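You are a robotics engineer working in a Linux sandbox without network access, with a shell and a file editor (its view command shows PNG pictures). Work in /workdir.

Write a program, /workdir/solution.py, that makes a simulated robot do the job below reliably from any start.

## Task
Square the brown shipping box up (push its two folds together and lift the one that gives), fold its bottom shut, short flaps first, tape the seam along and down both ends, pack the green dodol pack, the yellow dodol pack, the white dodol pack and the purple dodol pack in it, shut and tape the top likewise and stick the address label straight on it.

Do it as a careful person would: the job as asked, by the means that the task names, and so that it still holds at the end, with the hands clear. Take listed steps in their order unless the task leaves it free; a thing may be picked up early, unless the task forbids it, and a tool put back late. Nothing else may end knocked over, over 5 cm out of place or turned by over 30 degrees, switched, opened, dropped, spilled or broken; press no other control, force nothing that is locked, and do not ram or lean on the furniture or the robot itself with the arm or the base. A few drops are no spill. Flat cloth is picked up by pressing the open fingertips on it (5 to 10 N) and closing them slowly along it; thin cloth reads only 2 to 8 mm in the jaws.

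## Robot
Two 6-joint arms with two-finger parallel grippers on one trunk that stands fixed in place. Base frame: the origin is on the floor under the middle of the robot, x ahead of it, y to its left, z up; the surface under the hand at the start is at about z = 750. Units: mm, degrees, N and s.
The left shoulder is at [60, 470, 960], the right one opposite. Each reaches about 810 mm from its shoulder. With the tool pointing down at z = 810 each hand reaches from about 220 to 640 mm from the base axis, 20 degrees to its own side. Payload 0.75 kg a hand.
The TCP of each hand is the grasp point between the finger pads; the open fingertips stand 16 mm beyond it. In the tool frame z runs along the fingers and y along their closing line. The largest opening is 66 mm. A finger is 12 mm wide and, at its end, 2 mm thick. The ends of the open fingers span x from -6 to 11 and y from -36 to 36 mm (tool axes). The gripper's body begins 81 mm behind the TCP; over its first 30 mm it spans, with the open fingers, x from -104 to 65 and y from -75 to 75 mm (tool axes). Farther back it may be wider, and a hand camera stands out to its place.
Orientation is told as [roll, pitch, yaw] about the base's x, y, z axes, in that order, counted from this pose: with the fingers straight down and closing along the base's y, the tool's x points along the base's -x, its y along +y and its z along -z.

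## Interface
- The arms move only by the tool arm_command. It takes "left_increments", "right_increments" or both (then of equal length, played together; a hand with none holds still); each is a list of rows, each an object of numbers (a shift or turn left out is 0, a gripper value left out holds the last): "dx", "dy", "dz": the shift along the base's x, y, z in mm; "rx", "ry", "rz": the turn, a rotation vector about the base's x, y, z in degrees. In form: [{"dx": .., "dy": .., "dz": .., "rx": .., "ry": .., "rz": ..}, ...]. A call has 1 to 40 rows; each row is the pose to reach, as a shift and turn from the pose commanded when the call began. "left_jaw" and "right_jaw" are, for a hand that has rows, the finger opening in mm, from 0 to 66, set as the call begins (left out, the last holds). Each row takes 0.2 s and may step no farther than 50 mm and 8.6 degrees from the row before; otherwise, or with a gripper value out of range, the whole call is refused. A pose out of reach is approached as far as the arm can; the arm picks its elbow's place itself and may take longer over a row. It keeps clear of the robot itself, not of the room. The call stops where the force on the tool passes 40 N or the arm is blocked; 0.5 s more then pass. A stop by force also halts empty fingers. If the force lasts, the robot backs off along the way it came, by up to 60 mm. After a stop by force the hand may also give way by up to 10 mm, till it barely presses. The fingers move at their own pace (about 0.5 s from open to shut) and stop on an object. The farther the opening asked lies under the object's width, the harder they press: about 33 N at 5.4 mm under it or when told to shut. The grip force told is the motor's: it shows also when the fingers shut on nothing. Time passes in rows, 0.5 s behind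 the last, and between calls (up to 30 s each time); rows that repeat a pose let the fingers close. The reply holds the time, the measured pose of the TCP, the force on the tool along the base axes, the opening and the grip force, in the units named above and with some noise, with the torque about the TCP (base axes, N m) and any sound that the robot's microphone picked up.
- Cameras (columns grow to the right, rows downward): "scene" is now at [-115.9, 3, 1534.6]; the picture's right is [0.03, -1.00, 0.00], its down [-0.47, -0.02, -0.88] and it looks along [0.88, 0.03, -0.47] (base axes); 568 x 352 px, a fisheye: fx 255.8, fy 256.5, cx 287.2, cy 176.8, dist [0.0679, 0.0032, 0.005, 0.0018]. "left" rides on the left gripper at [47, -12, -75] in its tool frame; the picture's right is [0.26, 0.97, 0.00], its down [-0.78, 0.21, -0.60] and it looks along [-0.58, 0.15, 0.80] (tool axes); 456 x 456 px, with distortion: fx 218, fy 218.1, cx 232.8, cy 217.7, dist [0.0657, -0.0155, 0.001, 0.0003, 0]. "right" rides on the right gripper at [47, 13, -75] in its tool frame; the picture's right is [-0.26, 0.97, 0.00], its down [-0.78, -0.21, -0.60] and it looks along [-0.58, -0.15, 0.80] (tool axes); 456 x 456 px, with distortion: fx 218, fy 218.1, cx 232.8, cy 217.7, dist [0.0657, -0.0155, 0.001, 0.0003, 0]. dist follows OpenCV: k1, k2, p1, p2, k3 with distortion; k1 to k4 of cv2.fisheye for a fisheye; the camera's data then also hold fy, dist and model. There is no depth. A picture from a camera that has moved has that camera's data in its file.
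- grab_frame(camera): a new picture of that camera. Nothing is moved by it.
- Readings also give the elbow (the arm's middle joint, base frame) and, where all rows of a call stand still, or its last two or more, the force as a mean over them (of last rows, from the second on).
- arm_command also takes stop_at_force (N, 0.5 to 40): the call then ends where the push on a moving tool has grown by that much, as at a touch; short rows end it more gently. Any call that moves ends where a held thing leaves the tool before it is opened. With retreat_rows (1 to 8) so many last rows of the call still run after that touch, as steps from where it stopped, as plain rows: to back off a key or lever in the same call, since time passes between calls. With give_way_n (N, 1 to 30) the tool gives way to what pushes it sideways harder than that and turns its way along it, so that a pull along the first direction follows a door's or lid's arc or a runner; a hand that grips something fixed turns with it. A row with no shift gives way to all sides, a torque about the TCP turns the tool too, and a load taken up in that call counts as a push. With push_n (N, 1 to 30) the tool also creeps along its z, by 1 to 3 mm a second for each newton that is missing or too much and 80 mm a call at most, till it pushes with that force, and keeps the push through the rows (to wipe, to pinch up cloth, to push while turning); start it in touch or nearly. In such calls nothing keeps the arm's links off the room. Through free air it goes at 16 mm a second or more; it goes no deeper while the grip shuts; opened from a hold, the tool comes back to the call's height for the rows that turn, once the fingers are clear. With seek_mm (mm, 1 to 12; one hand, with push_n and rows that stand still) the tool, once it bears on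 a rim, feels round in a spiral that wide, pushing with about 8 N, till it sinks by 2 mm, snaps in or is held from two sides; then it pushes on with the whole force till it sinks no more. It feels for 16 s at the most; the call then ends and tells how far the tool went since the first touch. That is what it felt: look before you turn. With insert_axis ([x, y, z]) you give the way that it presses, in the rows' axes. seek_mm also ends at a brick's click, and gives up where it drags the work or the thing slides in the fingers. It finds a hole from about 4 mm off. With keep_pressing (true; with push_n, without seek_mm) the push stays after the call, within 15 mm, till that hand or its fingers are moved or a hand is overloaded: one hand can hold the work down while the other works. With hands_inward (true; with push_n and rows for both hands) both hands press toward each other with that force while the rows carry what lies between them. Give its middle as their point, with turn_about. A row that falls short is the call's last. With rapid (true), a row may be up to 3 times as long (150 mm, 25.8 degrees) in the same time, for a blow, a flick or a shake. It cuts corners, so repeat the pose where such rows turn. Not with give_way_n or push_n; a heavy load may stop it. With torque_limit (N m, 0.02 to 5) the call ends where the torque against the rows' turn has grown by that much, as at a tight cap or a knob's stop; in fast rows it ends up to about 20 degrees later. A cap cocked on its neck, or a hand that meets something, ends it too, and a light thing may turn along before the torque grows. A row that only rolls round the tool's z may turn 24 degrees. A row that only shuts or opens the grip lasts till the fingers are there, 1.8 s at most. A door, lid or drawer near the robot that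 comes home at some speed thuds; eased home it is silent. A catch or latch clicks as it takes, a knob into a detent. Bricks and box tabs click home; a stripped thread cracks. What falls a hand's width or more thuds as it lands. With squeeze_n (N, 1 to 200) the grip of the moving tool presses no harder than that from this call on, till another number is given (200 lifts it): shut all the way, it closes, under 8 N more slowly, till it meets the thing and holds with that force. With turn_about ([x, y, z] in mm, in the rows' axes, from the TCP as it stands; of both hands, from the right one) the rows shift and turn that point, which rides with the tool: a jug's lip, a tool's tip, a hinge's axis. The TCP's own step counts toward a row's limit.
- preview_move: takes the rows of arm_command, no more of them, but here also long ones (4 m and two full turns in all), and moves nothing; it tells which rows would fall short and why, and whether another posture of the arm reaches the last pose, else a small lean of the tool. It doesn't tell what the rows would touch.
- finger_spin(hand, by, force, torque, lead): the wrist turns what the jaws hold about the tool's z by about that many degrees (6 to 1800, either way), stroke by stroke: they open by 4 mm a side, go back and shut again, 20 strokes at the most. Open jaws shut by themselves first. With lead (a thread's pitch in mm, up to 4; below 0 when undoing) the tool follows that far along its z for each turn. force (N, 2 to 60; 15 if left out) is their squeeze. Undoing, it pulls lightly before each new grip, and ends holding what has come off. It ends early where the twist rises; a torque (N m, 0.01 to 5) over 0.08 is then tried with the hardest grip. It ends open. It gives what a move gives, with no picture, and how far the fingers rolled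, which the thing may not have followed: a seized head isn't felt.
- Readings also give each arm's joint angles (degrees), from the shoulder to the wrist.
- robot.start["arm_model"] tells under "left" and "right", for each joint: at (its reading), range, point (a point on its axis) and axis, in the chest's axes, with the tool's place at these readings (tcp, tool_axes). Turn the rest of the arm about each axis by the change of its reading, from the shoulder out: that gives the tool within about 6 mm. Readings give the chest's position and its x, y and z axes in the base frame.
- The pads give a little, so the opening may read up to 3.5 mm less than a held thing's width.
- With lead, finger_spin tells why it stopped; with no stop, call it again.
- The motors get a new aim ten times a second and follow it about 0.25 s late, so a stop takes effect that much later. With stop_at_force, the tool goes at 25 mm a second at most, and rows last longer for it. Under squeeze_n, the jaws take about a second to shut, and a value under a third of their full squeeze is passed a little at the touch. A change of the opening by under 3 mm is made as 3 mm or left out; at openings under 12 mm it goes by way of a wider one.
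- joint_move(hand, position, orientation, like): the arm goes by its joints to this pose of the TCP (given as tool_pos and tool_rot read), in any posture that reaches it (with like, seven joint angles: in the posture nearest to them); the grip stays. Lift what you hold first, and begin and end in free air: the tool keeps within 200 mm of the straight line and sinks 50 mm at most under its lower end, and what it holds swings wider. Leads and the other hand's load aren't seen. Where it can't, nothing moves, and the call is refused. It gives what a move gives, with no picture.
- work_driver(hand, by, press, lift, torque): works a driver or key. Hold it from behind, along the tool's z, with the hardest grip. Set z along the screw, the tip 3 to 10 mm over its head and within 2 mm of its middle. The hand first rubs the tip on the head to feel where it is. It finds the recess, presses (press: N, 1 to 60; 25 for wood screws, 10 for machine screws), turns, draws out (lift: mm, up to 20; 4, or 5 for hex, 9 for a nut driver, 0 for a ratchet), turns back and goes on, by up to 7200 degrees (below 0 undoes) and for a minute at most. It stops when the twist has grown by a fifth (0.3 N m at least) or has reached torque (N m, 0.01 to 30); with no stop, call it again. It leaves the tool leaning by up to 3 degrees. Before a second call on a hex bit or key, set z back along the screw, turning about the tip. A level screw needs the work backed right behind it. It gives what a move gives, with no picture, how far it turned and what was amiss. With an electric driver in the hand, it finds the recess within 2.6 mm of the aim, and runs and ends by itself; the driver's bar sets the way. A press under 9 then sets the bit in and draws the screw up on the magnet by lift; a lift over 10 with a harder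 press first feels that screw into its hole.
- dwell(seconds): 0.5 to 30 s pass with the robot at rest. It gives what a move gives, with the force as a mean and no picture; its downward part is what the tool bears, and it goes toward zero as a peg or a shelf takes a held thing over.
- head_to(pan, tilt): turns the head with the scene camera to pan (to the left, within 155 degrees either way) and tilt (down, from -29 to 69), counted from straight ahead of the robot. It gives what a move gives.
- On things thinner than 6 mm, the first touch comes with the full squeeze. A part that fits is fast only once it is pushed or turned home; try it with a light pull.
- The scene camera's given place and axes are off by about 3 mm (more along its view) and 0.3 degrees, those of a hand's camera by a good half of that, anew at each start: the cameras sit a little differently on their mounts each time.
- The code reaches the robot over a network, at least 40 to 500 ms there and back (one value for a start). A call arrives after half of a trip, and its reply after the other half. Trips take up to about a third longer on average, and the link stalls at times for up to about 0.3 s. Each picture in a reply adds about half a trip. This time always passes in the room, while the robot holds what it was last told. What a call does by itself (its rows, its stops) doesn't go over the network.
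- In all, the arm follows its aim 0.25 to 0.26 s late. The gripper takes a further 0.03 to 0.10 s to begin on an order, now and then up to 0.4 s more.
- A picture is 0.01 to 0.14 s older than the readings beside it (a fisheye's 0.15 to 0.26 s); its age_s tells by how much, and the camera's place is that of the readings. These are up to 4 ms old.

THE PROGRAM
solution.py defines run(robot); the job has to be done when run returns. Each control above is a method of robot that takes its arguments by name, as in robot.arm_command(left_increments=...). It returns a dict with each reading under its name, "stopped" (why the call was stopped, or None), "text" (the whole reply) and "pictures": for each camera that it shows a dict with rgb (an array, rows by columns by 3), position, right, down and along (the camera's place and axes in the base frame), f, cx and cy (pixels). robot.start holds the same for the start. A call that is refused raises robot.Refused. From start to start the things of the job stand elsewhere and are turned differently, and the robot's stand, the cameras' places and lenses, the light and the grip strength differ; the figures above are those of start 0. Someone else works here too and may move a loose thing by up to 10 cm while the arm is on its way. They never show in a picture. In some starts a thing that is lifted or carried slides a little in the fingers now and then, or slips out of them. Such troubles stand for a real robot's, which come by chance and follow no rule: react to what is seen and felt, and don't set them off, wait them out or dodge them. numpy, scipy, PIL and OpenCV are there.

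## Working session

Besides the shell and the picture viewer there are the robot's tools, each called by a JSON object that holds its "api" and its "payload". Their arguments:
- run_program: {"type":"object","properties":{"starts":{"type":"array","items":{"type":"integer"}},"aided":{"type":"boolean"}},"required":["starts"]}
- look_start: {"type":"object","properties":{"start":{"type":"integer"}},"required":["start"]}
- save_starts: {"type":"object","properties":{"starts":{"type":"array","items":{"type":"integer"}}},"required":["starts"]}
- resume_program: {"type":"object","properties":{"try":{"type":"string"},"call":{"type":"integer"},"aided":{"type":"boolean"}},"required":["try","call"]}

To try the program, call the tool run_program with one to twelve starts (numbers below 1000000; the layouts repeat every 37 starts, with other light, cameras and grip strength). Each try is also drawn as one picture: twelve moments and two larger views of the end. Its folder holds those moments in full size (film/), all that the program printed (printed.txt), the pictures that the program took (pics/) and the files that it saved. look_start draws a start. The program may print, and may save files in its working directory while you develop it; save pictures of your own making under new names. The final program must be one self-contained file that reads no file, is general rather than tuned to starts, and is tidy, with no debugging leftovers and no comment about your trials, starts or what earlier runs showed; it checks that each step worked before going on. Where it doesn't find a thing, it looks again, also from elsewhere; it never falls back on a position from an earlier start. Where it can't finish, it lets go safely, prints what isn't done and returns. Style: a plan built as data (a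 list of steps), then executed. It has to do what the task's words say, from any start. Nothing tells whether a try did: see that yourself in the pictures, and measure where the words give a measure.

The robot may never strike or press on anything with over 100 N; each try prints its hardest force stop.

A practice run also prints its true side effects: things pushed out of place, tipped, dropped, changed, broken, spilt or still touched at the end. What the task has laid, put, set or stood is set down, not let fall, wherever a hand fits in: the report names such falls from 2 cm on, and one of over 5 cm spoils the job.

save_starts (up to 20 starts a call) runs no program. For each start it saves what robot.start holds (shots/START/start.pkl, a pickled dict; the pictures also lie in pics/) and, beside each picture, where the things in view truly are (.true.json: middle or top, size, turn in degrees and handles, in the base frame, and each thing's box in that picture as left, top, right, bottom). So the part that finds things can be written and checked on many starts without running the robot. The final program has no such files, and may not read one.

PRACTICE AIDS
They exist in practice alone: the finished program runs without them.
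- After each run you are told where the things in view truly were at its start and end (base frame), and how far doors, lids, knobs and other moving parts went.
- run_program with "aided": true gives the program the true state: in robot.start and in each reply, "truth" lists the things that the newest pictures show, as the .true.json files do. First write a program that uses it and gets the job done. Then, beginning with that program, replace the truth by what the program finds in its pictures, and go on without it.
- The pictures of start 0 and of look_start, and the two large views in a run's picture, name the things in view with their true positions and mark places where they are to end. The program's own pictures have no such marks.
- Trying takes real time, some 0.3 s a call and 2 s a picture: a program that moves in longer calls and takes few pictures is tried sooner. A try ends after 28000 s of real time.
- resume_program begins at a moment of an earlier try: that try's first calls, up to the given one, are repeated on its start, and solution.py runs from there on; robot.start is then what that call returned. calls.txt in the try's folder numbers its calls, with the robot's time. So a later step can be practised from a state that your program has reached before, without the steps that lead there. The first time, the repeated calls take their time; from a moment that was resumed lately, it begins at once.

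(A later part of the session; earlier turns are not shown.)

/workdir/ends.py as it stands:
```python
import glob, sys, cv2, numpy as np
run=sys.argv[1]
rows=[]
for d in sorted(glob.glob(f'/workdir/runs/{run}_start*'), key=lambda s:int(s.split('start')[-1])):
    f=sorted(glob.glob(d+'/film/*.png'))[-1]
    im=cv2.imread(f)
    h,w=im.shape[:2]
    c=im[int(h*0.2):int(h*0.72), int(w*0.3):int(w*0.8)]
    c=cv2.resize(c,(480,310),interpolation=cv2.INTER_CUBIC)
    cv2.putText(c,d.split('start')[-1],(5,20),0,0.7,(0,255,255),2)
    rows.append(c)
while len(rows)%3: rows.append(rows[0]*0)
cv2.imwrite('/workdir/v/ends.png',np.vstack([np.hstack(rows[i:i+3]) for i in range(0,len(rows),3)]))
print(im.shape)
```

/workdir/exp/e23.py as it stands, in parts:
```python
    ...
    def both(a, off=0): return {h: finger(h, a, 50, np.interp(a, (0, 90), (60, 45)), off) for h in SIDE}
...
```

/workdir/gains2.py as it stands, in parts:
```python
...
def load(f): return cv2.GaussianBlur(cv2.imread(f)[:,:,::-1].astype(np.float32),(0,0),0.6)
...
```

{"api": "run_program", "payload": {"starts": [110,111,112,113,114,115,116,117,118,119,120,121]}}

```text
start 110: the program ran to its end; ended at 1849 s after 541 calls; force stops 0; side effects: none; picture: runs/124_start110/film.png
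truly, at the start (base frame, mm): green dodol pack middle [331.0, 97.0, 768.0], turned 21.0 degrees; brown shipping box inside top [463.0, -230.0, 833.0], turned -105.0 degrees; yellow dodol pack middle [309.0, -19.0, 768.0], turned 23.0 degrees; white dodol pack middle [467.0, 73.0, 768.0], turned 5.0 degrees; purple dodol pack middle [475.0, -30.0, 768.0], turned -51.0 degrees; address label middle [569.0, -19.0, 825.0], turned -84.0 degrees; brown shipping box left bottom flap middle [430.0, -189.0, 758.0], turned to 0.0 degrees (shut 90.0, open 0.0); brown shipping box front bottom flap middle [418.0, -217.0, 752.0], turned to 0.0 degrees (shut 90.0, open 0.0); brown shipping box left wall middle [511.0, -212.0, 758.0], turned to 2.0 degrees (shut 90.0, open 0.0); brown shipping box back bottom flap middle [375.0, -371.0, 761.0], turned to 0.0 degrees (shut 90.0, open 0.0); brown shipping box back wall middle [461.0, -395.0, 761.0], turned to 178.0 degrees (shut 90.0, open 0.0); brown shipping box left top flap middle [593.0, -234.0, 758.0], turned to 0.0 degrees (shut 90.0, open 0.0); brown shipping box front top flap middle [589.0, -265.0, 752.0], turned to 0.0 degrees (shut 90.0, open 0.0); label feeder middle [607.0, -15.0, 787.0], turned -84.0 degrees; brown shipping box back top flap middle [546.0, -419.0, 761.0], turned to 0.0 degrees (shut 90.0, open 0.0)
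truly, at the end (base frame, mm): brown shipping box middle [405.0, -90.0, 800.0], turned -22.0 degrees; address label middle [391.0, -133.0, 850.0], turned -114.0 degrees; red tape gun middle [525.0, -614.0, 779.0], turned 11.0 degrees
truly, parts that move: brown shipping box left bottom flap turns from 90 (shut) to 0 (open) degrees: 0 at the start, 0 to 146.1 on the way, 89.7 at the end; brown shipping box front bottom flap turns from 90 (shut) to 0 (open) degrees: 0 at the start, -2.4 to 90.3 on the way, 90 at the end; brown shipping box left wall turns from 90 (shut) to 0 (open) degrees: 2 at the start, 2 to 135 on the way, 88.6 at the end; brown shipping box back bottom flap turns from 90 (shut) to 0 (open) degrees: 0 at the start, -2 to 90.3 on the way, 90 at the end; brown shipping box back wall turns from 90 (shut) to 0 (open) degrees: 178 at the start, 45 to 178 on the way, 91.4 at the end; brown shipping box left top flap turns from 90 (shut) to 0 (open) degrees: 0 at the start, 0 to 99.4 on the way, 89.9 at the end; brown shipping box front top flap turns from 90 (shut) to 0 (open) degrees: 0 at the start, -32.5 to 90.7 on the way, 90.2 at the end; brown shipping box back top flap turns from 90 (shut) to 0 (open) degrees: 0 at the start, -36.6 to 90.3 on the way, 90.2 at the end
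Trying to put the packs aside: the left hand has no room or no reach at the purple.
The box is packed, taped and labelled.

start 111: the program ran to its end; ended at 1450 s after 501 calls; force stops 0; side effects: none; picture: runs/124_start111/film.png
truly, at the start (base frame, mm): brown shipping box middle [398.0, -185.0, 752.0], turned -73.0 degrees; green dodol pack middle [355.0, 161.0, 768.0], turned -10.0 degrees; brown shipping box inside top [358.0, -198.0, 833.0], turned -73.0 degrees; yellow dodol pack middle [401.0, 51.0, 768.0], turned 33.0 degrees; white dodol pack middle [463.0, 162.0, 768.0], turned 0.0 degrees; purple dodol pack middle [519.0, 53.0, 768.0], turned 5.0 degrees; address label middle [643.0, 88.0, 825.0], turned -78.0 degrees; brown shipping box left bottom flap middle [308.0, -182.0, 758.0], turned to 0.0 degrees (shut 90.0, open 0.0); brown shipping box left wall middle [389.0, -156.0, 758.0], turned to 2.0 degrees (shut 90.0, open 0.0); brown shipping box front bottom flap middle [313.0, -212.0, 752.0], turned to 0.0 degrees (shut 90.0, open 0.0); brown shipping box left top flap middle [470.0, -131.0, 758.0], turned to 0.0 degrees (shut 90.0, open 0.0); brown shipping box front top flap middle [483.0, -159.0, 752.0], turned to 0.0 degrees (shut 90.0, open 0.0); brown shipping box back bottom flap middle [361.0, -364.0, 761.0], turned to 0.0 degrees (shut 90.0, open 0.0); brown shipping box back wall middle [446.0, -338.0, 761.0], turned to 178.0 degrees (shut 90.0, open 0.0); brown shipping box back top flap middle [531.0, -311.0, 761.0], turned to 0.0 degrees (shut 90.0, open 0.0)
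truly, at the end (base frame, mm): address label middle [391.0, -10.0, 850.0], turned -118.0 degrees; red tape gun middle [548.0, -542.0, 779.0], turned 16.0 degrees
truly, parts that move: brown shipping box left bottom flap turns from 90 (shut) to 0 (open) degrees: 0 at the start, 0 to 147.4 on the way, 89.7 at the end; brown shipping box left wall turns from 90 (shut) to 0 (open) degrees: 2 at the start, 2 to 135 on the way, 87.9 at the end; brown shipping box front bottom flap turns from 90 (shut) to 0 (open) degrees: 0 at the start, -2.3 to 90.3 on the way, 90 at the end; brown shipping box left top flap turns from 90 (shut) to 0 (open) degrees: 0 at the start, 0 to 100 on the way, 90 at the end; brown shipping box front top flap turns from 90 (shut) to 0 (open) degrees: 0 at the start, -32.8 to 90.5 on the way, 90.3 at the end; brown shipping box back bottom flap turns from 90 (shut) to 0 (open) degrees: 0 at the start, -2 to 90.3 on the way, 90 at the end; brown shipping box back wall turns from 90 (shut) to 0 (open) degrees: 178 at the start, 45 to 178 on the way, 92.1 at the end; brown shipping box back top flap turns from 90 (shut) to 0 (open) degrees: 0 at the start, -36.9 to 90.3 on the way, 90.2 at the end
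The box is packed, taped and labelled.

start 112: the program ran to its end; ended at 1554 s after 514 calls; force stops 0; side effects: none; picture: runs/124_start112/film.png
truly, at the start (base frame, mm): brown shipping box middle [451.0, -97.0, 752.0], turned -102.0 degrees; green dodol pack middle [357.0, 235.0, 768.0], turned -7.0 degrees; brown shipping box inside top [410.0, -89.0, 833.0], turned -102.0 degrees; yellow dodol pack middle [368.0, 122.0, 768.0], turned 85.0 degrees; white dodol pack middle [465.0, 229.0, 768.0], turned 118.0 degrees; purple dodol pack middle [478.0, 116.0, 768.0], turned -70.0 degrees; address label middle [629.0, 223.0, 825.0], turned -113.0 degrees; brown shipping box left bottom flap middle [375.0, -50.0, 758.0], turned to 0.0 degrees (shut 90.0, open 0.0); brown shipping box front bottom flap middle [365.0, -79.0, 752.0], turned to 0.0 degrees (shut 90.0, open 0.0); brown shipping box back bottom flap middle [331.0, -235.0, 761.0], turned to 0.0 degrees (shut 90.0, open 0.0); brown shipping box left wall middle [458.0, -68.0, 758.0], turned to 2.0 degrees (shut 90.0, open 0.0); brown shipping box back wall middle [418.0, -254.0, 761.0], turned to 178.0 degrees (shut 90.0, open 0.0); brown shipping box left top flap middle [541.0, -86.0, 758.0], turned to 0.0 degrees (shut 90.0, open 0.0); brown shipping box front top flap middle [538.0, -116.0, 752.0], turned to 0.0 degrees (shut 90.0, open 0.0); label feeder middle [664.0, 208.0, 787.0], turned -113.0 degrees; brown shipping box back top flap middle [504.0, -273.0, 761.0], turned to 0.0 degrees (shut 90.0, open 0.0)
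truly, at the end (base frame, mm): brown shipping box middle [417.0, 34.0, 800.0], turned -25.0 degrees; address label middle [396.0, -8.0, 850.0], turned -114.0 degrees; dodol bar middle [372.0, -722.0, 769.0], turned -90.0 degrees
truly, parts that move: brown shipping box left bottom flap turns from 90 (shut) to 0 (open) degrees: 0 at the start, 0 to 146 on the way, 89.7 at the end; brown shipping box front bottom flap turns from 90 (shut) to 0 (open) degrees: 0 at the start, -2.4 to 90.3 on the way, 90 at the end; brown shipping box back bottom flap turns from 90 (shut) to 0 (open) degrees: 0 at the start, -2 to 90.3 on the way, 90 at the end; brown shipping box left wall turns from 90 (shut) to 0 (open) degrees: 2 at the start, 2 to 135 on the way, 89.5 at the end; brown shipping box back wall turns from 90 (shut) to 0 (open) degrees: 178 at the start, 45 to 178 on the way, 90.5 at the end; brown shipping box left top flap turns from 90 (shut) to 0 (open) degrees: 0 at the start, 0 to 99.8 on the way, 90 at the end; brown shipping box front top flap turns from 90 (shut) to 0 (open) degrees: 0 at the start, -32.5 to 90.8 on the way, 90.3 at the end; brown shipping box back top flap turns from 90 (shut) to 0 (open) degrees: 0 at the start, -35 to 90.3 on the way, 90.2 at the end
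The box is packed, taped and labelled.

start 113: the program ran to its end; ended at 1477 s after 509 calls; force stops 0; side effects: none; picture: runs/124_start113/film.png
truly, at the start (base frame, mm): brown shipping box middle [440.0, -198.0, 752.0], turned -90.0 degrees; green dodol pack middle [330.0, 92.0, 768.0], turned -3.0 degrees; brown shipping box inside top [398.0, -198.0, 833.0], turned -90.0 degrees; yellow dodol pack middle [297.0, -28.0, 768.0], turned 76.0 degrees; white dodol pack middle [474.0, 119.0, 768.0], turned 170.0 degrees; purple dodol pack middle [420.0, -30.0, 768.0], turned 162.0 degrees; address label middle [563.0, 57.0, 825.0], turned -90.0 degrees; brown shipping box back wall middle [440.0, -357.0, 761.0], turned to 178.0 degrees (shut 90.0, open 0.0); brown shipping box back top flap middle [529.0, -357.0, 761.0], turned to 0.0 degrees (shut 90.0, open 0.0); brown shipping box back bottom flap middle [351.0, -357.0, 761.0], turned to 0.0 degrees (shut 90.0, open 0.0); brown shipping box left wall middle [440.0, -167.0, 758.0], turned to 2.0 degrees (shut 90.0, open 0.0); brown shipping box front top flap middle [529.0, -198.0, 752.0], turned to 0.0 degrees (shut 90.0, open 0.0); brown shipping box left top flap middle [525.0, -167.0, 758.0], turned to 0.0 degrees (shut 90.0, open 0.0); brown shipping box front bottom flap middle [351.0, -198.0, 752.0], turned to 0.0 degrees (shut 90.0, open 0.0); brown shipping box left bottom flap middle [355.0, -167.0, 758.0], turned to 0.0 degrees (shut 90.0, open 0.0); label feeder middle [601.0, 58.0, 787.0], turned -90.0 degrees
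truly, at the end (base frame, mm): brown shipping box middle [412.0, 0.0, 800.0], turned -24.0 degrees; address label middle [393.0, -42.0, 850.0], turned -114.0 degrees; red tape gun middle [461.0, -597.0, 779.0], turned 10.0 degrees
truly, parts that move: brown shipping box back wall turns from 90 (shut) to 0 (open) degrees: 178 at the start, 45 to 178 on the way, 92 at the end; brown shipping box back top flap turns from 90 (shut) to 0 (open) degrees: 0 at the start, -35.8 to 90.3 on the way, 90.2 at the end; brown shipping box back bottom flap turns from 90 (shut) to 0 (open) degrees: 0 at the start, -2 to 90.3 on the way, 90 at the end; brown shipping box left wall turns from 90 (shut) to 0 (open) degrees: 2 at the start, 2 to 135 on the way, 88 at the end; brown shipping box front top flap turns from 90 (shut) to 0 (open) degrees: 0 at the start, -34 to 90.6 on the way, 90.3 at the end; brown shipping box left top flap turns from 90 (shut) to 0 (open) degrees: 0 at the start, 0 to 99.7 on the way, 90 at the end; brown shipping box front bottom flap turns from 90 (shut) to 0 (open) degrees: 0 at the start, -2.3 to 90.3 on the way, 90 at the end; brown shipping box left bottom flap turns from 90 (shut) to 0 (open) degrees: 0 at the start, 0 to 145.8 on the way, 89.7 at the end
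The box is packed, taped and labelled.

start 114: the program ran to its end; ended at 1507 s after 503 calls; force stops 0; side effects: none; picture: runs/124_start114/film.png
truly, at the start (base frame, mm): brown shipping box middle [490.0, -97.0, 752.0], turned -90.0 degrees; green dodol pack middle [404.0, 181.0, 768.0], turned 104.0 degrees; brown shipping box inside top [448.0, -97.0, 833.0], turned -90.0 degrees; yellow dodol pack middle [380.0, 98.0, 768.0], turned 0.0 degrees; white dodol pack middle [498.0, 193.0, 768.0], turned 3.0 degrees; purple dodol pack middle [506.0, 117.0, 768.0], turned 165.0 degrees; address label middle [613.0, 158.0, 825.0], turned -90.0 degrees; brown shipping box left bottom flap middle [405.0, -67.0, 758.0], turned to 0.0 degrees (shut 90.0, open 0.0); brown shipping box front bottom flap middle [401.0, -97.0, 752.0], turned to 0.0 degrees (shut 90.0, open 0.0); brown shipping box back bottom flap middle [401.0, -257.0, 761.0], turned to 0.0 degrees (shut 90.0, open 0.0); brown shipping box left wall middle [490.0, -67.0, 758.0], turned to 2.0 degrees (shut 90.0, open 0.0); brown shipping box back wall middle [490.0, -257.0, 761.0], turned to 178.0 degrees (shut 90.0, open 0.0); brown shipping box left top flap middle [575.0, -67.0, 758.0], turned to 0.0 degrees (shut 90.0, open 0.0); brown shipping box front top flap middle [579.0, -97.0, 752.0], turned to 0.0 degrees (shut 90.0, open 0.0); label feeder middle [651.0, 158.0, 787.0], turned -90.0 degrees; brown shipping box back top flap middle [579.0, -257.0, 761.0], turned to 0.0 degrees (shut 90.0, open 0.0)
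truly, at the end (base frame, mm): brown shipping box middle [415.0, 30.0, 800.0], turned -27.0 degrees; address label middle [401.0, -11.0, 850.0], turned -117.0 degrees; red tape gun middle [512.0, -501.0, 779.0], turned 10.0 degrees
truly, parts that move: brown shipping box left bottom flap turns from 90 (shut) to 0 (open) degrees: 0 at the start, 0 to 145 on the way, 89.7 at the end; brown shipping box front bottom flap turns from 90 (shut) to 0 (open) degrees: 0 at the start, -2.4 to 90.3 on the way, 90 at the end; brown shipping box back bottom flap turns from 90 (shut) to 0 (open) degrees: 0 at the start, -2 to 90.3 on the way, 90 at the end; brown shipping box left wall turns from 90 (shut) to 0 (open) degrees: 2 at the start, 2 to 135 on the way, 87.9 at the end; brown shipping box back wall turns from 90 (shut) to 0 (open) degrees: 178 at the start, 45 to 178 on the way, 92.1 at the end; brown shipping box left top flap turns from 90 (shut) to 0 (open) degrees: 0 at the start, 0 to 99.4 on the way, 90 at the end; brown shipping box front top flap turns from 90 (shut) to 0 (open) degrees: 0 at the start, -32.8 to 90.6 on the way, 90.3 at the end; brown shipping box back top flap turns from 90 (shut) to 0 (open) degrees: 0 at the start, -35.2 to 90.3 on the way, 90.2 at the end
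The box is packed, taped and labelled.

start 115: the program ran to its end; ended at 1551 s after 495 calls; force stops 0; side effects: none; picture: runs/124_start115/film.png
truly, at the start (base frame, mm): brown shipping box middle [490.0, -97.0, 752.0], turned -90.0 degrees; green dodol pack middle [395.0, 219.0, 768.0], turned 7.0 degrees; brown shipping box inside top [448.0, -97.0, 833.0], turned -90.0 degrees; yellow dodol pack middle [345.0, 133.0, 768.0], turned -146.0 degrees; white dodol pack middle [504.0, 176.0, 768.0], turned 169.0 degrees; purple dodol pack middle [498.0, 98.0, 768.0], turned 6.0 degrees; address label middle [613.0, 158.0, 825.0], turned -90.0 degrees; brown shipping box left bottom flap middle [405.0, -67.0, 758.0], turned to 0.0 degrees (shut 90.0, open 0.0); brown shipping box front bottom flap middle [401.0, -97.0, 752.0], turned to 0.0 degrees (shut 90.0, open 0.0); brown shipping box left wall middle [490.0, -67.0, 758.0], turned to 2.0 degrees (shut 90.0, open 0.0); brown shipping box back bottom flap middle [401.0, -257.0, 761.0], turned to 0.0 degrees (shut 90.0, open 0.0); brown shipping box left top flap middle [575.0, -67.0, 758.0], turned to 0.0 degrees (shut 90.0, open 0.0); brown shipping box back wall middle [490.0, -257.0, 761.0], turned to 178.0 degrees (shut 90.0, open 0.0); brown shipping box front top flap middle [579.0, -97.0, 752.0], turned to 0.0 degrees (shut 90.0, open 0.0); brown shipping box back top flap middle [579.0, -257.0, 761.0], turned to 0.0 degrees (shut 90.0, open 0.0); label feeder middle [651.0, 158.0, 787.0], turned -90.0 degrees
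truly, at the end (base frame, mm): brown shipping box middle [408.0, 40.0, 800.0], turned -23.0 degrees; address label middle [388.0, -3.0, 850.0], turned -113.0 degrees; red tape gun middle [514.0, -501.0, 779.0], turned 11.0 degrees
truly, parts that move: brown shipping box left bottom flap turns from 90 (shut) to 0 (open) degrees: 0 at the start, 0 to 146.5 on the way, 89.7 at the end; brown shipping box front bottom flap turns from 90 (shut) to 0 (open) degrees: 0 at the start, -2.2 to 90.3 on the way, 90 at the end; brown shipping box left wall turns from 90 (shut) to 0 (open) degrees: 2 at the start, 2 to 135 on the way, 89.7 at the end; brown shipping box back bottom flap turns from 90 (shut) to 0 (open) degrees: 0 at the start, -2 to 90.3 on the way, 90 at the end; brown shipping box left top flap turns from 90 (shut) to 0 (open) degrees: 0 at the start, 0 to 99.5 on the way, 90 at the end; brown shipping box back wall turns from 90 (shut) to 0 (open) degrees: 178 at the start, 45 to 178 on the way, 90.3 at the end; brown shipping box front top flap turns from 90 (shut) to 0 (open) degrees: 0 at the start, -32.4 to 90.7 on the way, 90.3 at the end; brown shipping box back top flap turns from 90 (shut) to 0 (open) degrees: 0 at the start, -36.9 to 90.3 on the way, 90.2 at the end
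The box is packed, taped and labelled.

start 116: the program ran to its end; ended at 1659 s after 525 calls; force stops 1, the hardest at 47 N; side effects: none; picture: runs/124_start116/film.png
truly, at the start (base frame, mm): brown shipping box middle [440.0, -98.0, 752.0], turned -90.0 degrees; green dodol pack middle [330.0, 192.0, 768.0], turned -3.0 degrees; brown shipping box inside top [398.0, -98.0, 833.0], turned -90.0 degrees; yellow dodol pack middle [301.0, 71.0, 768.0], turned -49.0 degrees; white dodol pack middle [479.0, 140.0, 768.0], turned -172.0 degrees; purple dodol pack middle [456.0, 53.0, 768.0], turned 2.0 degrees; address label middle [563.0, 157.0, 825.0], turned -90.0 degrees; brown shipping box left bottom flap middle [355.0, -67.0, 758.0], turned to 0.0 degrees (shut 90.0, open 0.0); brown shipping box front bottom flap middle [351.0, -98.0, 752.0], turned to 0.0 degrees (shut 90.0, open 0.0); brown shipping box left wall middle [440.0, -67.0, 758.0], turned to 2.0 degrees (shut 90.0, open 0.0); brown shipping box back bottom flap middle [351.0, -257.0, 761.0], turned to 0.0 degrees (shut 90.0, open 0.0); label feeder middle [601.0, 158.0, 787.0], turned -90.0 degrees; brown shipping box back wall middle [440.0, -257.0, 761.0], turned to 178.0 degrees (shut 90.0, open 0.0); brown shipping box left top flap middle [525.0, -67.0, 758.0], turned to 0.0 degrees (shut 90.0, open 0.0); brown shipping box front top flap middle [529.0, -98.0, 752.0], turned to 0.0 degrees (shut 90.0, open 0.0); brown shipping box back top flap middle [529.0, -257.0, 761.0], turned to 0.0 degrees (shut 90.0, open 0.0)
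truly, at the end (base frame, mm): brown shipping box middle [418.0, 30.0, 800.0], turned -25.0 degrees; address label middle [398.0, -14.0, 850.0], turned -113.0 degrees; red tape gun middle [461.0, -503.0, 779.0], turned 10.0 degrees
truly, parts that move: brown shipping box left bottom flap turns from 90 (shut) to 0 (open) degrees: 0 at the start, 0 to 146.6 on the way, 89.7 at the end; brown shipping box front bottom flap turns from 90 (shut) to 0 (open) degrees: 0 at the start, -2.5 to 90.3 on the way, 90 at the end; brown shipping box left wall turns from 90 (shut) to 0 (open) degrees: 2 at the start, 2 to 135 on the way, 88.9 at the end; brown shipping box back bottom flap turns from 90 (shut) to 0 (open) degrees: 0 at the start, -2 to 90.3 on the way, 90 at the end; brown shipping box back wall turns from 90 (shut) to 0 (open) degrees: 178 at the start, 45 to 178 on the way, 91.1 at the end; brown shipping box left top flap turns from 90 (shut) to 0 (open) degrees: 0 at the start, 0 to 99.9 on the way, 90 at the end; brown shipping box front top flap turns from 90 (shut) to 0 (open) degrees: 0 at the start, -34.8 to 90.7 on the way, 90.3 at the end; brown shipping box back top flap turns from 90 (shut) to 0 (open) degrees: 0 at the start, -35.9 to 90.3 on the way, 90.2 at the end
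Trying to square the box up: a move was stopped: stopped in row 9 (right hand): the force on the tool passed its limit at 47 N (the readings are from after the stop); the commanded pose is now the measured one.
The box is packed, taped and labelled.

start 117: the program ran to its end; ended at 1827 s after 563 calls; force stops 0; side effects: none; picture: runs/124_start117/film.png
truly, at the start (base frame, mm): green dodol pack middle [367.0, 128.0, 768.0], turned -56.0 degrees; brown shipping box inside top [461.0, -202.0, 833.0], turned -121.0 degrees; yellow dodol pack middle [428.0, 13.0, 768.0], turned 108.0 degrees; white dodol pack middle [485.0, 156.0, 768.0], turned 2.0 degrees; purple dodol pack middle [526.0, 27.0, 768.0], turned -49.0 degrees; address label middle [641.0, 118.0, 825.0], turned -105.0 degrees; brown shipping box back bottom flap middle [339.0, -315.0, 761.0], turned to 0.0 degrees (shut 90.0, open 0.0); brown shipping box front bottom flap middle [421.0, -178.0, 752.0], turned to 0.0 degrees (shut 90.0, open 0.0); brown shipping box left bottom flap middle [439.0, -154.0, 758.0], turned to 0.0 degrees (shut 90.0, open 0.0); brown shipping box back wall middle [415.0, -361.0, 761.0], turned to 178.0 degrees (shut 90.0, open 0.0); brown shipping box left wall middle [512.0, -197.0, 758.0], turned to 2.0 degrees (shut 90.0, open 0.0); brown shipping box back top flap middle [492.0, -406.0, 761.0], turned to 0.0 degrees (shut 90.0, open 0.0); brown shipping box left top flap middle [585.0, -241.0, 758.0], turned to 0.0 degrees (shut 90.0, open 0.0); brown shipping box front top flap middle [573.0, -268.0, 752.0], turned to 0.0 degrees (shut 90.0, open 0.0); label feeder middle [677.0, 108.0, 787.0], turned -105.0 degrees
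truly, at the end (base frame, mm): brown shipping box middle [416.0, 35.0, 800.0], turned -26.0 degrees; address label middle [394.0, -5.0, 850.0], turned -115.0 degrees; red tape gun middle [530.0, -560.0, 779.0], turned 3.0 degrees
truly, parts that move: brown shipping box back bottom flap turns from 90 (shut) to 0 (open) degrees: 0 at the start, -2.1 to 90.3 on the way, 90 at the end; brown shipping box front bottom flap turns from 90 (shut) to 0 (open) degrees: 0 at the start, -2.4 to 90.3 on the way, 90 at the end; brown shipping box left bottom flap turns from 90 (shut) to 0 (open) degrees: 0 at the start, 0 to 145.5 on the way, 89.7 at the end; brown shipping box back wall turns from 90 (shut) to 0 (open) degrees: 178 at the start, 45 to 178 on the way, 91.5 at the end; brown shipping box left wall turns from 90 (shut) to 0 (open) degrees: 2 at the start, 2 to 135 on the way, 88.5 at the end; brown shipping box back top flap turns from 90 (shut) to 0 (open) degrees: 0 at the start, -36.3 to 90.3 on the way, 90.2 at the end; brown shipping box left top flap turns from 90 (shut) to 0 (open) degrees: 0 at the start, 0 to 99.9 on the way, 90 at the end; brown shipping box front top flap turns from 90 (shut) to 0 (open) degrees: 0 at the start, -33.7 to 90.7 on the way, 90.3 at the end
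Trying to shut and tape the bottom: a move was stopped: stopped in row 16 (right hand): the held thing left the tool; the commanded pose is now the measured one.
Trying to shut and tape the bottom: a move was stopped: stopped in row 6 (right hand): the held thing left the tool; the commanded pose is now the measured one.
Trying to shut and tape the top: a move was stopped: stopped in row 19 (right hand): the held thing left the tool; the commanded pose is now the measured one.
The box is packed, taped and labelled.

start 118: the program ran to its end; ended at 1545 s after 525 calls; force stops 0; side effects: none; picture: runs/124_start118/film.png
truly, at the start (base frame, mm): brown shipping box middle [412.0, -82.0, 752.0], turned -77.0 degrees; green dodol pack middle [404.0, 206.0, 768.0], turned 175.0 degrees; brown shipping box inside top [371.0, -91.0, 833.0], turned -77.0 degrees; yellow dodol pack middle [367.0, 120.0, 768.0], turned -174.0 degrees; white dodol pack middle [537.0, 252.0, 768.0], turned 139.0 degrees; purple dodol pack middle [562.0, 144.0, 768.0], turned 77.0 degrees; address label middle [663.0, 189.0, 825.0], turned -65.0 degrees; brown shipping box left bottom flap middle [322.0, -71.0, 758.0], turned to 0.0 degrees (shut 90.0, open 0.0); brown shipping box front bottom flap middle [325.0, -102.0, 752.0], turned to 0.0 degrees (shut 90.0, open 0.0); brown shipping box left wall middle [405.0, -53.0, 758.0], turned to 2.0 degrees (shut 90.0, open 0.0); brown shipping box left top flap middle [488.0, -34.0, 758.0], turned to 0.0 degrees (shut 90.0, open 0.0); brown shipping box back bottom flap middle [361.0, -258.0, 761.0], turned to 0.0 degrees (shut 90.0, open 0.0); brown shipping box front top flap middle [498.0, -62.0, 752.0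], turned to 0.0 degrees (shut 90.0, open 0.0); brown shipping box back wall middle [448.0, -238.0, 761.0], turned to 178.0 degrees (shut 90.0, open 0.0); brown shipping box back top flap middle [534.0, -218.0, 761.0], turned to 0.0 degrees (shut 90.0, open 0.0); label feeder middle [697.0, 205.0, 787.0], turned -65.0 degrees
truly, at the end (base frame, mm): brown shipping box middle [409.0, 33.0, 800.0], turned -24.0 degrees; address label middle [390.0, -7.0, 850.0], turned -113.0 degrees; red tape gun middle [499.0, -459.0, 779.0], turned -12.0 degrees; dodol bar middle [372.0, -722.0, 769.0], turned -90.0 degrees
truly, parts that move: brown shipping box left bottom flap turns from 90 (shut) to 0 (open) degrees: 0 at the start, 0 to 145.6 on the way, 89.7 at the end; brown shipping box front bottom flap turns from 90 (shut) to 0 (open) degrees: 0 at the start, -2.6 to 90.3 on the way, 90 at the end; brown shipping box left wall turns from 90 (shut) to 0 (open) degrees: 2 at the start, 2 to 135 on the way, 88.7 at the end; brown shipping box left top flap turns from 90 (shut) to 0 (open) degrees: 0 at the start, 0 to 99.6 on the way, 90 at the end; brown shipping box back bottom flap turns from 90 (shut) to 0 (open) degrees: 0 at the start, -3.7 to 90.3 on the way, 90 at the end; brown shipping box front top flap turns from 90 (shut) to 0 (open) degrees: 0 at the start, -32.6 to 90.6 on the way, 90.3 at the end; brown shipping box back wall turns from 90 (shut) to 0 (open) degrees: 178 at the start, 45 to 178 on the way, 91.3 at the end; brown shipping box back top flap turns from 90 (shut) to 0 (open) degrees: 0 at the start, -33.1 to 90.3 on the way, 90.2 at the end
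The box is packed, taped and labelled.

start 119: the program ran to its end; ended at 1511 s after 516 calls; force stops 0; side effects: none; picture: runs/124_start119/film.png
truly, at the start (base frame, mm): brown shipping box middle [473.0, -80.0, 752.0], turned -67.0 degrees; green dodol pack middle [409.0, 222.0, 768.0], turned -10.0 degrees; brown shipping box inside top [434.0, -97.0, 833.0], turned -67.0 degrees; yellow dodol pack middle [426.0, 128.0, 768.0], turned 105.0 degrees; white dodol pack middle [525.0, 267.0, 768.0], turned 156.0 degrees; purple dodol pack middle [540.0, 156.0, 768.0], turned -76.0 degrees; address label middle [643.0, 183.0, 825.0], turned -90.0 degrees; brown shipping box left bottom flap middle [383.0, -86.0, 758.0], turned to 0.0 degrees (shut 90.0, open 0.0); brown shipping box front bottom flap middle [391.0, -115.0, 752.0], turned to 0.0 degrees (shut 90.0, open 0.0); brown shipping box left wall middle [461.0, -52.0, 758.0], turned to 2.0 degrees (shut 90.0, open 0.0); brown shipping box left top flap middle [539.0, -19.0, 758.0], turned to 0.0 degrees (shut 90.0, open 0.0); brown shipping box front top flap middle [555.0, -45.0, 752.0], turned to 0.0 degrees (shut 90.0, open 0.0); brown shipping box back bottom flap middle [454.0, -262.0, 761.0], turned to 0.0 degrees (shut 90.0, open 0.0); brown shipping box back wall middle [536.0, -227.0, 761.0], turned to 178.0 degrees (shut 90.0, open 0.0); brown shipping box back top flap middle [618.0, -192.0, 761.0], turned to 0.0 degrees (shut 90.0, open 0.0); label feeder middle [681.0, 184.0, 787.0], turned -90.0 degrees
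truly, at the end (base frame, mm): brown shipping box middle [401.0, 42.0, 800.0], turned -23.0 degrees; address label middle [384.0, 0.0, 850.0], turned -112.0 degrees
truly, parts that move: brown shipping box left bottom flap turns from 90 (shut) to 0 (open) degrees: 0 at the start, 0 to 148.2 on the way, 89.7 at the end; brown shipping box front bottom flap turns from 90 (shut) to 0 (open) degrees: 0 at the start, -3.7 to 90.3 on the way, 90 at the end; brown shipping box left wall turns from 90 (shut) to 0 (open) degrees: 2 at the start, 2 to 135 on the way, 88.5 at the end; brown shipping box left top flap turns from 90 (shut) to 0 (open) degrees: 0 at the start, -0.8 to 99.4 on the way, 90 at the end; brown shipping box front top flap turns from 90 (shut) to 0 (open) degrees: 0 at the start, -32.8 to 90.6 on the way, 90.3 at the end; brown shipping box back bottom flap turns from 90 (shut) to 0 (open) degrees: 0 at the start, -2 to 90.4 on the way, 90 at the end; brown shipping box back wall turns from 90 (shut) to 0 (open) degrees: 178 at the start, 45 to 178 on the way, 91.5 at the end; brown shipping box back top flap turns from 90 (shut) to 0 (open) degrees: 0 at the start, -34.1 to 90.3 on the way, 90.2 at the end
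The box is packed, taped and labelled.

start 120: the program ran to its end; ended at 1438 s after 491 calls; force stops 0; side effects: none; picture: runs/124_start120/film.png
truly, at the start (base frame, mm): brown shipping box middle [448.0, -215.0, 752.0], turned -93.0 degrees; green dodol pack middle [345.0, 128.0, 768.0], turned -173.0 degrees; brown shipping box inside top [406.0, -213.0, 833.0], turned -93.0 degrees; yellow dodol pack middle [385.0, 14.0, 768.0], turned 17.0 degrees; white dodol pack middle [459.0, 144.0, 768.0], turned 86.0 degrees; purple dodol pack middle [498.0, 35.0, 768.0], turned 7.0 degrees; address label middle [600.0, 83.0, 825.0], turned -104.0 degrees; brown shipping box left wall middle [450.0, -185.0, 758.0], turned to 2.0 degrees (shut 90.0, open 0.0); brown shipping box left top flap middle [535.0, -190.0, 758.0], turned to 0.0 degrees (shut 90.0, open 0.0); brown shipping box left bottom flap middle [365.0, -180.0, 758.0], turned to 0.0 degrees (shut 90.0, open 0.0); brown shipping box front top flap middle [537.0, -220.0, 752.0], turned to 0.0 degrees (shut 90.0, open 0.0); brown shipping box front bottom flap middle [359.0, -210.0, 752.0], turned to 0.0 degrees (shut 90.0, open 0.0); brown shipping box back wall middle [439.0, -375.0, 761.0], turned to 178.0 degrees (shut 90.0, open 0.0); brown shipping box back top flap middle [528.0, -380.0, 761.0], turned to 0.0 degrees (shut 90.0, open 0.0); brown shipping box back bottom flap middle [351.0, -370.0, 761.0], turned to 0.0 degrees (shut 90.0, open 0.0); label feeder middle [637.0, 74.0, 787.0], turned -104.0 degrees
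truly, at the end (base frame, mm): brown shipping box middle [405.0, 39.0, 800.0], turned -23.0 degrees; address label middle [384.0, -3.0, 850.0], turned -112.0 degrees
truly, parts that move: brown shipping box left wall turns from 90 (shut) to 0 (open) degrees: 2 at the start, 2 to 135 on the way, 87.8 at the end; brown shipping box left top flap turns from 90 (shut) to 0 (open) degrees: 0 at the start, 0 to 97.6 on the way, 90 at the end; brown shipping box left bottom flap turns from 90 (shut) to 0 (open) degrees: 0 at the start, 0 to 146.8 on the way, 89.7 at the end; brown shipping box front top flap turns from 90 (shut) to 0 (open) degrees: 0 at the start, -31.2 to 90.3 on the way, 90.3 at the end; brown shipping box front bottom flap turns from 90 (shut) to 0 (open) degrees: 0 at the start, -2.6 to 90.3 on the way, 90 at the end; brown shipping box back wall turns from 90 (shut) to 0 (open) degrees: 178 at the start, 45 to 178 on the way, 92.2 at the end; brown shipping box back top flap turns from 90 (shut) to 0 (open) degrees: 0 at the start, -36.4 to 90.3 on the way, 90.2 at the end; brown shipping box back bottom flap turns from 90 (shut) to 0 (open) degrees: 0 at the start, -2 to 90.3 on the way, 90 at the end
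The box is packed, taped and labelled.

start 121: the program ran to its end; ended at 1689 s after 518 calls; force stops 0; side effects: none; picture: runs/124_start121/film.png
truly, at the start (base frame, mm): green dodol pack middle [391.0, 124.0, 768.0], turned -9.0 degrees; brown shipping box inside top [482.0, -158.0, 833.0], turned -107.0 degrees; yellow dodol pack middle [367.0, 24.0, 768.0], turned 98.0 degrees; white dodol pack middle [511.0, 133.0, 768.0], turned -3.0 degrees; purple dodol pack middle [525.0, 42.0, 768.0], turned 24.0 degrees; address label middle [669.0, 103.0, 825.0], turned -103.0 degrees; brown shipping box front bottom flap middle [438.0, -144.0, 752.0], turned to 0.0 degrees (shut 90.0, open 0.0); brown shipping box left bottom flap middle [450.0, -116.0, 758.0], turned to 0.0 degrees (shut 90.0, open 0.0); brown shipping box back bottom flap middle [390.0, -296.0, 761.0], turned to 0.0 degrees (shut 90.0, open 0.0); brown shipping box left wall middle [531.0, -142.0, 758.0], turned to 2.0 degrees (shut 90.0, open 0.0); brown shipping box back wall middle [474.0, -323.0, 761.0], turned to 178.0 degrees (shut 90.0, open 0.0); brown shipping box left top flap middle [613.0, -167.0, 758.0], turned to 0.0 degrees (shut 90.0, open 0.0); brown shipping box front top flap middle [607.0, -197.0, 752.0], turned to 0.0 degrees (shut 90.0, open 0.0); brown shipping box back top flap middle [559.0, -350.0, 761.0], turned to 0.0 degrees (shut 90.0, open 0.0)
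truly, at the end (base frame, mm): brown shipping box middle [415.0, 30.0, 800.0], turned -27.0 degrees; address label middle [393.0, -14.0, 850.0], turned -116.0 degrees
truly, parts that move: brown shipping box front bottom flap turns from 90 (shut) to 0 (open) degrees: 0 at the start, -2.4 to 90.3 on the way, 90 at the end; brown shipping box left bottom flap turns from 90 (shut) to 0 (open) degrees: 0 at the start, 0 to 146.4 on the way, 89.7 at the end; brown shipping box back bottom flap turns from 90 (shut) to 0 (open) degrees: 0 at the start, -2 to 90.3 on the way, 90 at the end; brown shipping box left wall turns from 90 (shut) to 0 (open) degrees: 2 at the start, 2 to 135 on the way, 87.6 at the end; brown shipping box back wall turns from 90 (shut) to 0 (open) degrees: 178 at the start, 45 to 178 on the way, 92.4 at the end; brown shipping box left top flap turns from 90 (shut) to 0 (open) degrees: 0 at the start, 0 to 99.6 on the way, 90 at the end; brown shipping box front top flap turns from 90 (shut) to 0 (open) degrees: 0 at the start, -33.1 to 90.5 on the way, 90.2 at the end; brown shipping box back top flap turns from 90 (shut) to 0 (open) degrees: 0 at the start, -35.3 to 90.3 on the way, 90.2 at the end
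Trying to put the packs aside: a move was stopped: stopped in row 5 (left hand): the held thing left the tool; the commanded pose is now the measured one.
The box is packed, taped and labelled.
```

```bash
cd /workdir
cmp solution.py old/final124.py && python3 ends.py 124 && python3 far.py 124 && python3 inside.py 124 && cat > both.py <<'EOF'
import glob, sys, cv2, json, numpy as np
run=sys.argv[1]; cells=[]
for d in sorted(glob.glob(f'/workdir/runs/{run}_start*')):
    s=d.split('start')[-1]; got={}; last=None
    for j in sorted(glob.glob(d+'/pics/*.json')):
        m=json.load(open(j)); name=j.split('/')[-1]; n=int(name.split('_')[0])
        if 'scene' in name: last=(n,j)
        if 'right' in name and m['along'][0]<-0.15 and n>250 and m['position'][0]>450 and m['position'][2]<1120 and n-last[0]<5:
            got['top' if m['position'][2]<1020 else 'bottom']=(last[1],j)
    ims=[]
    for f,crop in ((got['bottom'][0],1),(got['bottom'][1],0),(got['top'][1],0)):
        im=cv2.imread(f[:-4]+'png'); im=im[125:255,200:330] if crop else im[0:300,60:360]
        c=cv2.resize(im,(170,170),interpolation=cv2.INTER_AREA if not crop else cv2.INTER_CUBIC); ims.append(c)
    c=np.hstack(ims); cv2.putText(c,s,(3,16),0,0.55,(0,255,255),2); cells.append(c)
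cv2.imwrite('/workdir/v/both.png',np.vstack([np.hstack(cells[i:i+3]) for i in range(0,len(cells),3)]))
EOF
python3 both.py 124
```

```text
(400, 640, 3)
```

View /workdir/v/ends.png

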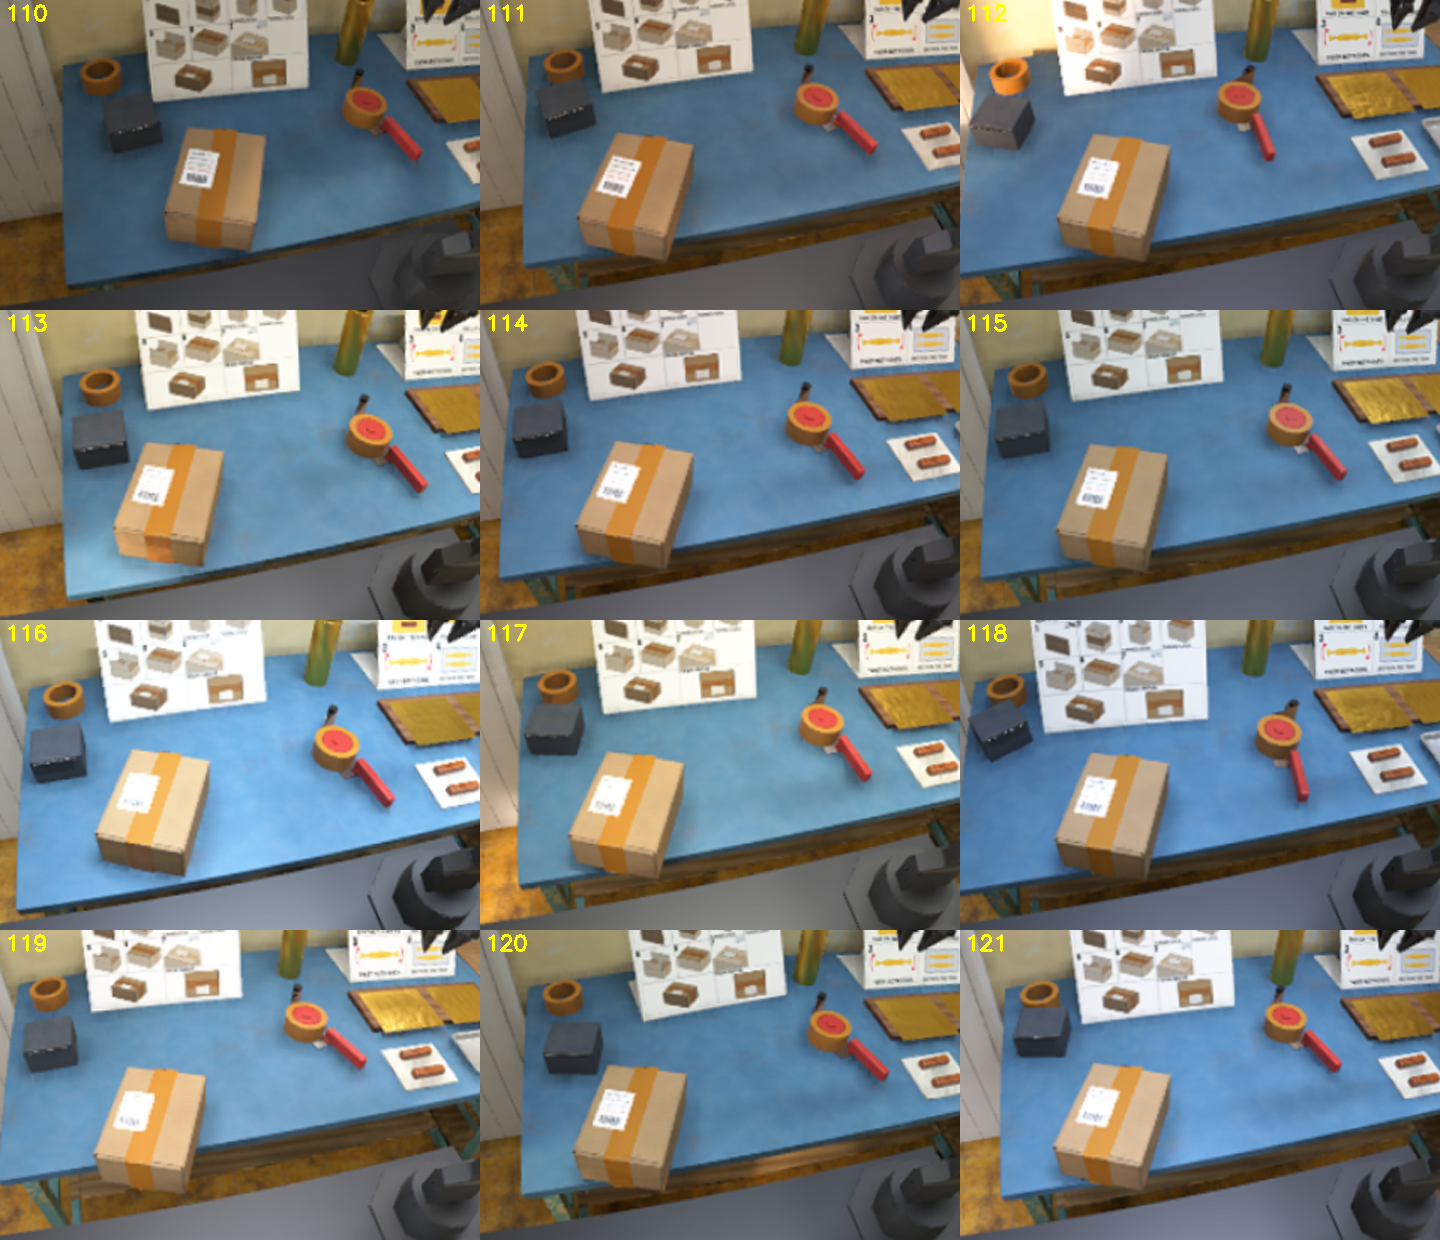

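View /workdir/v/both.png

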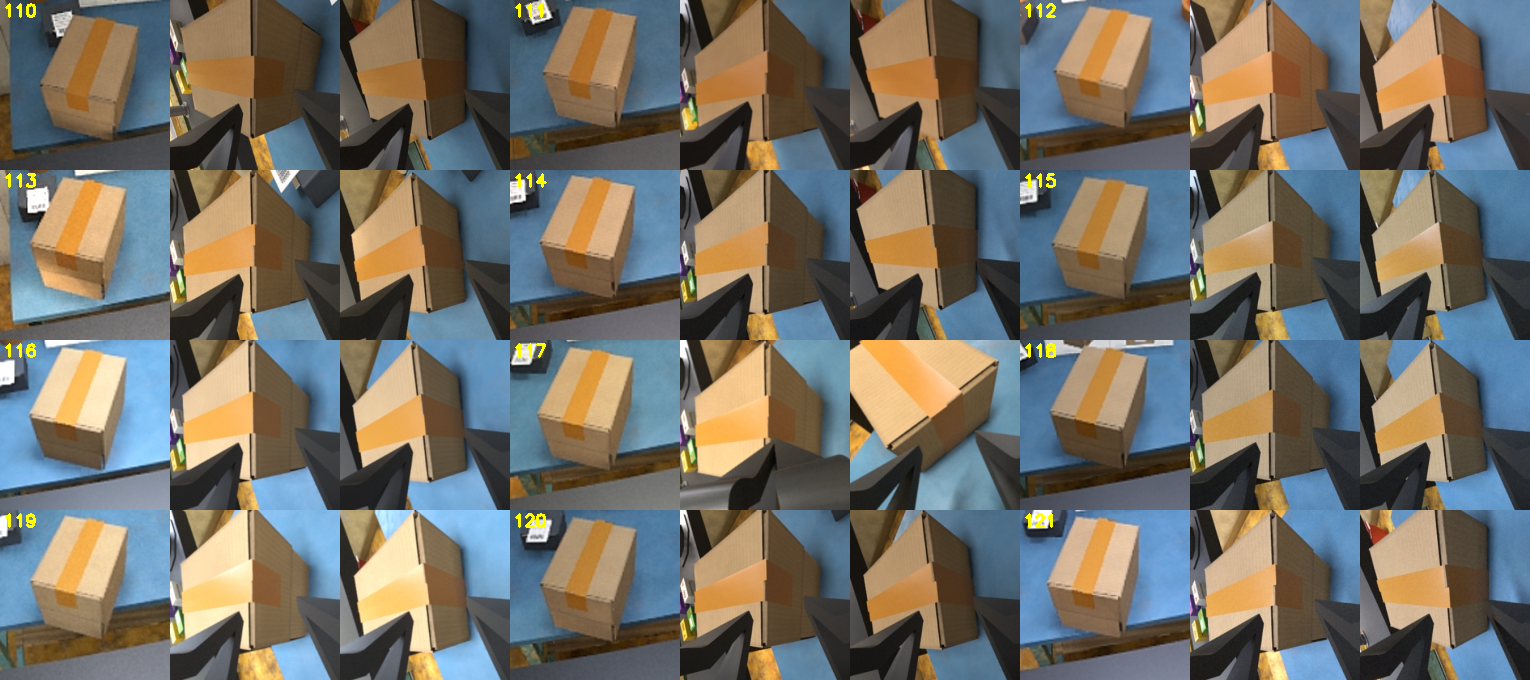

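View /workdir/v/inside.png

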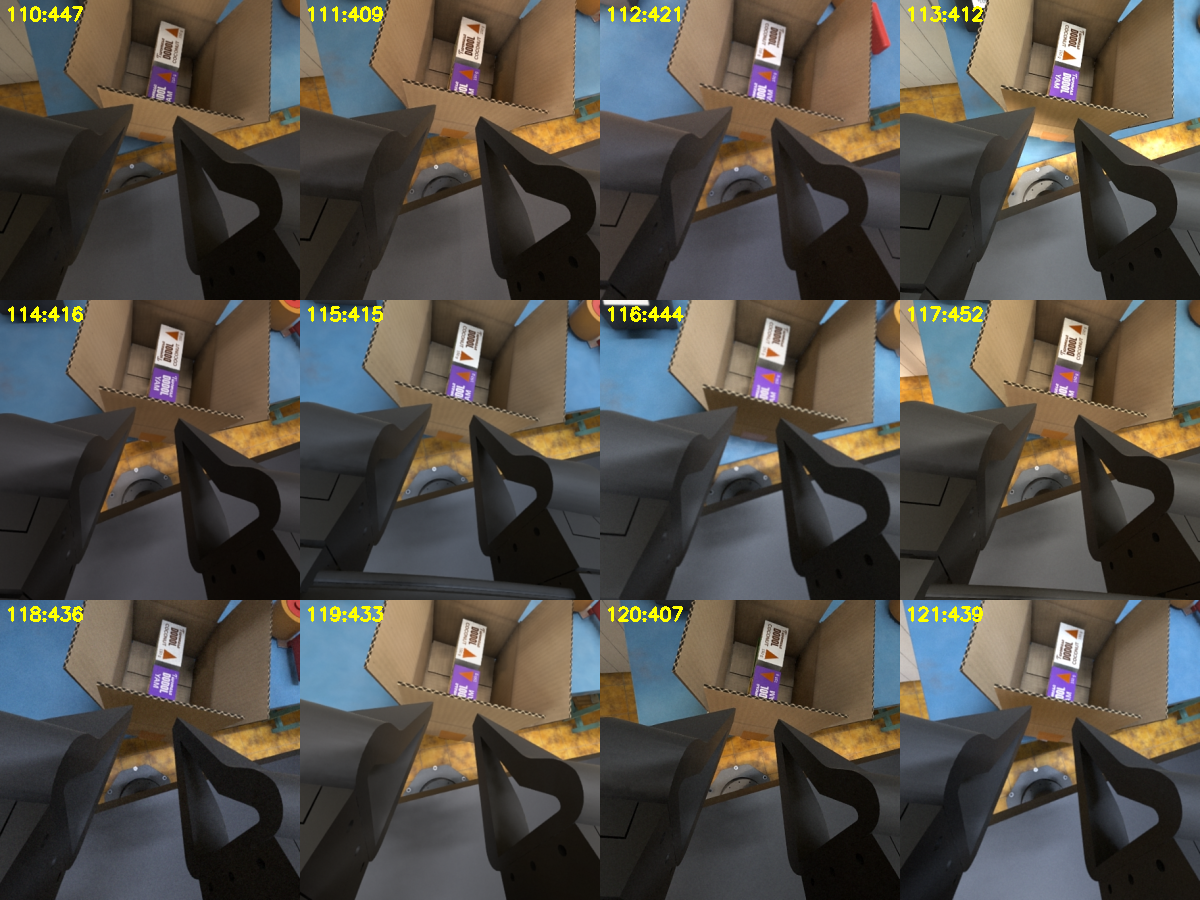

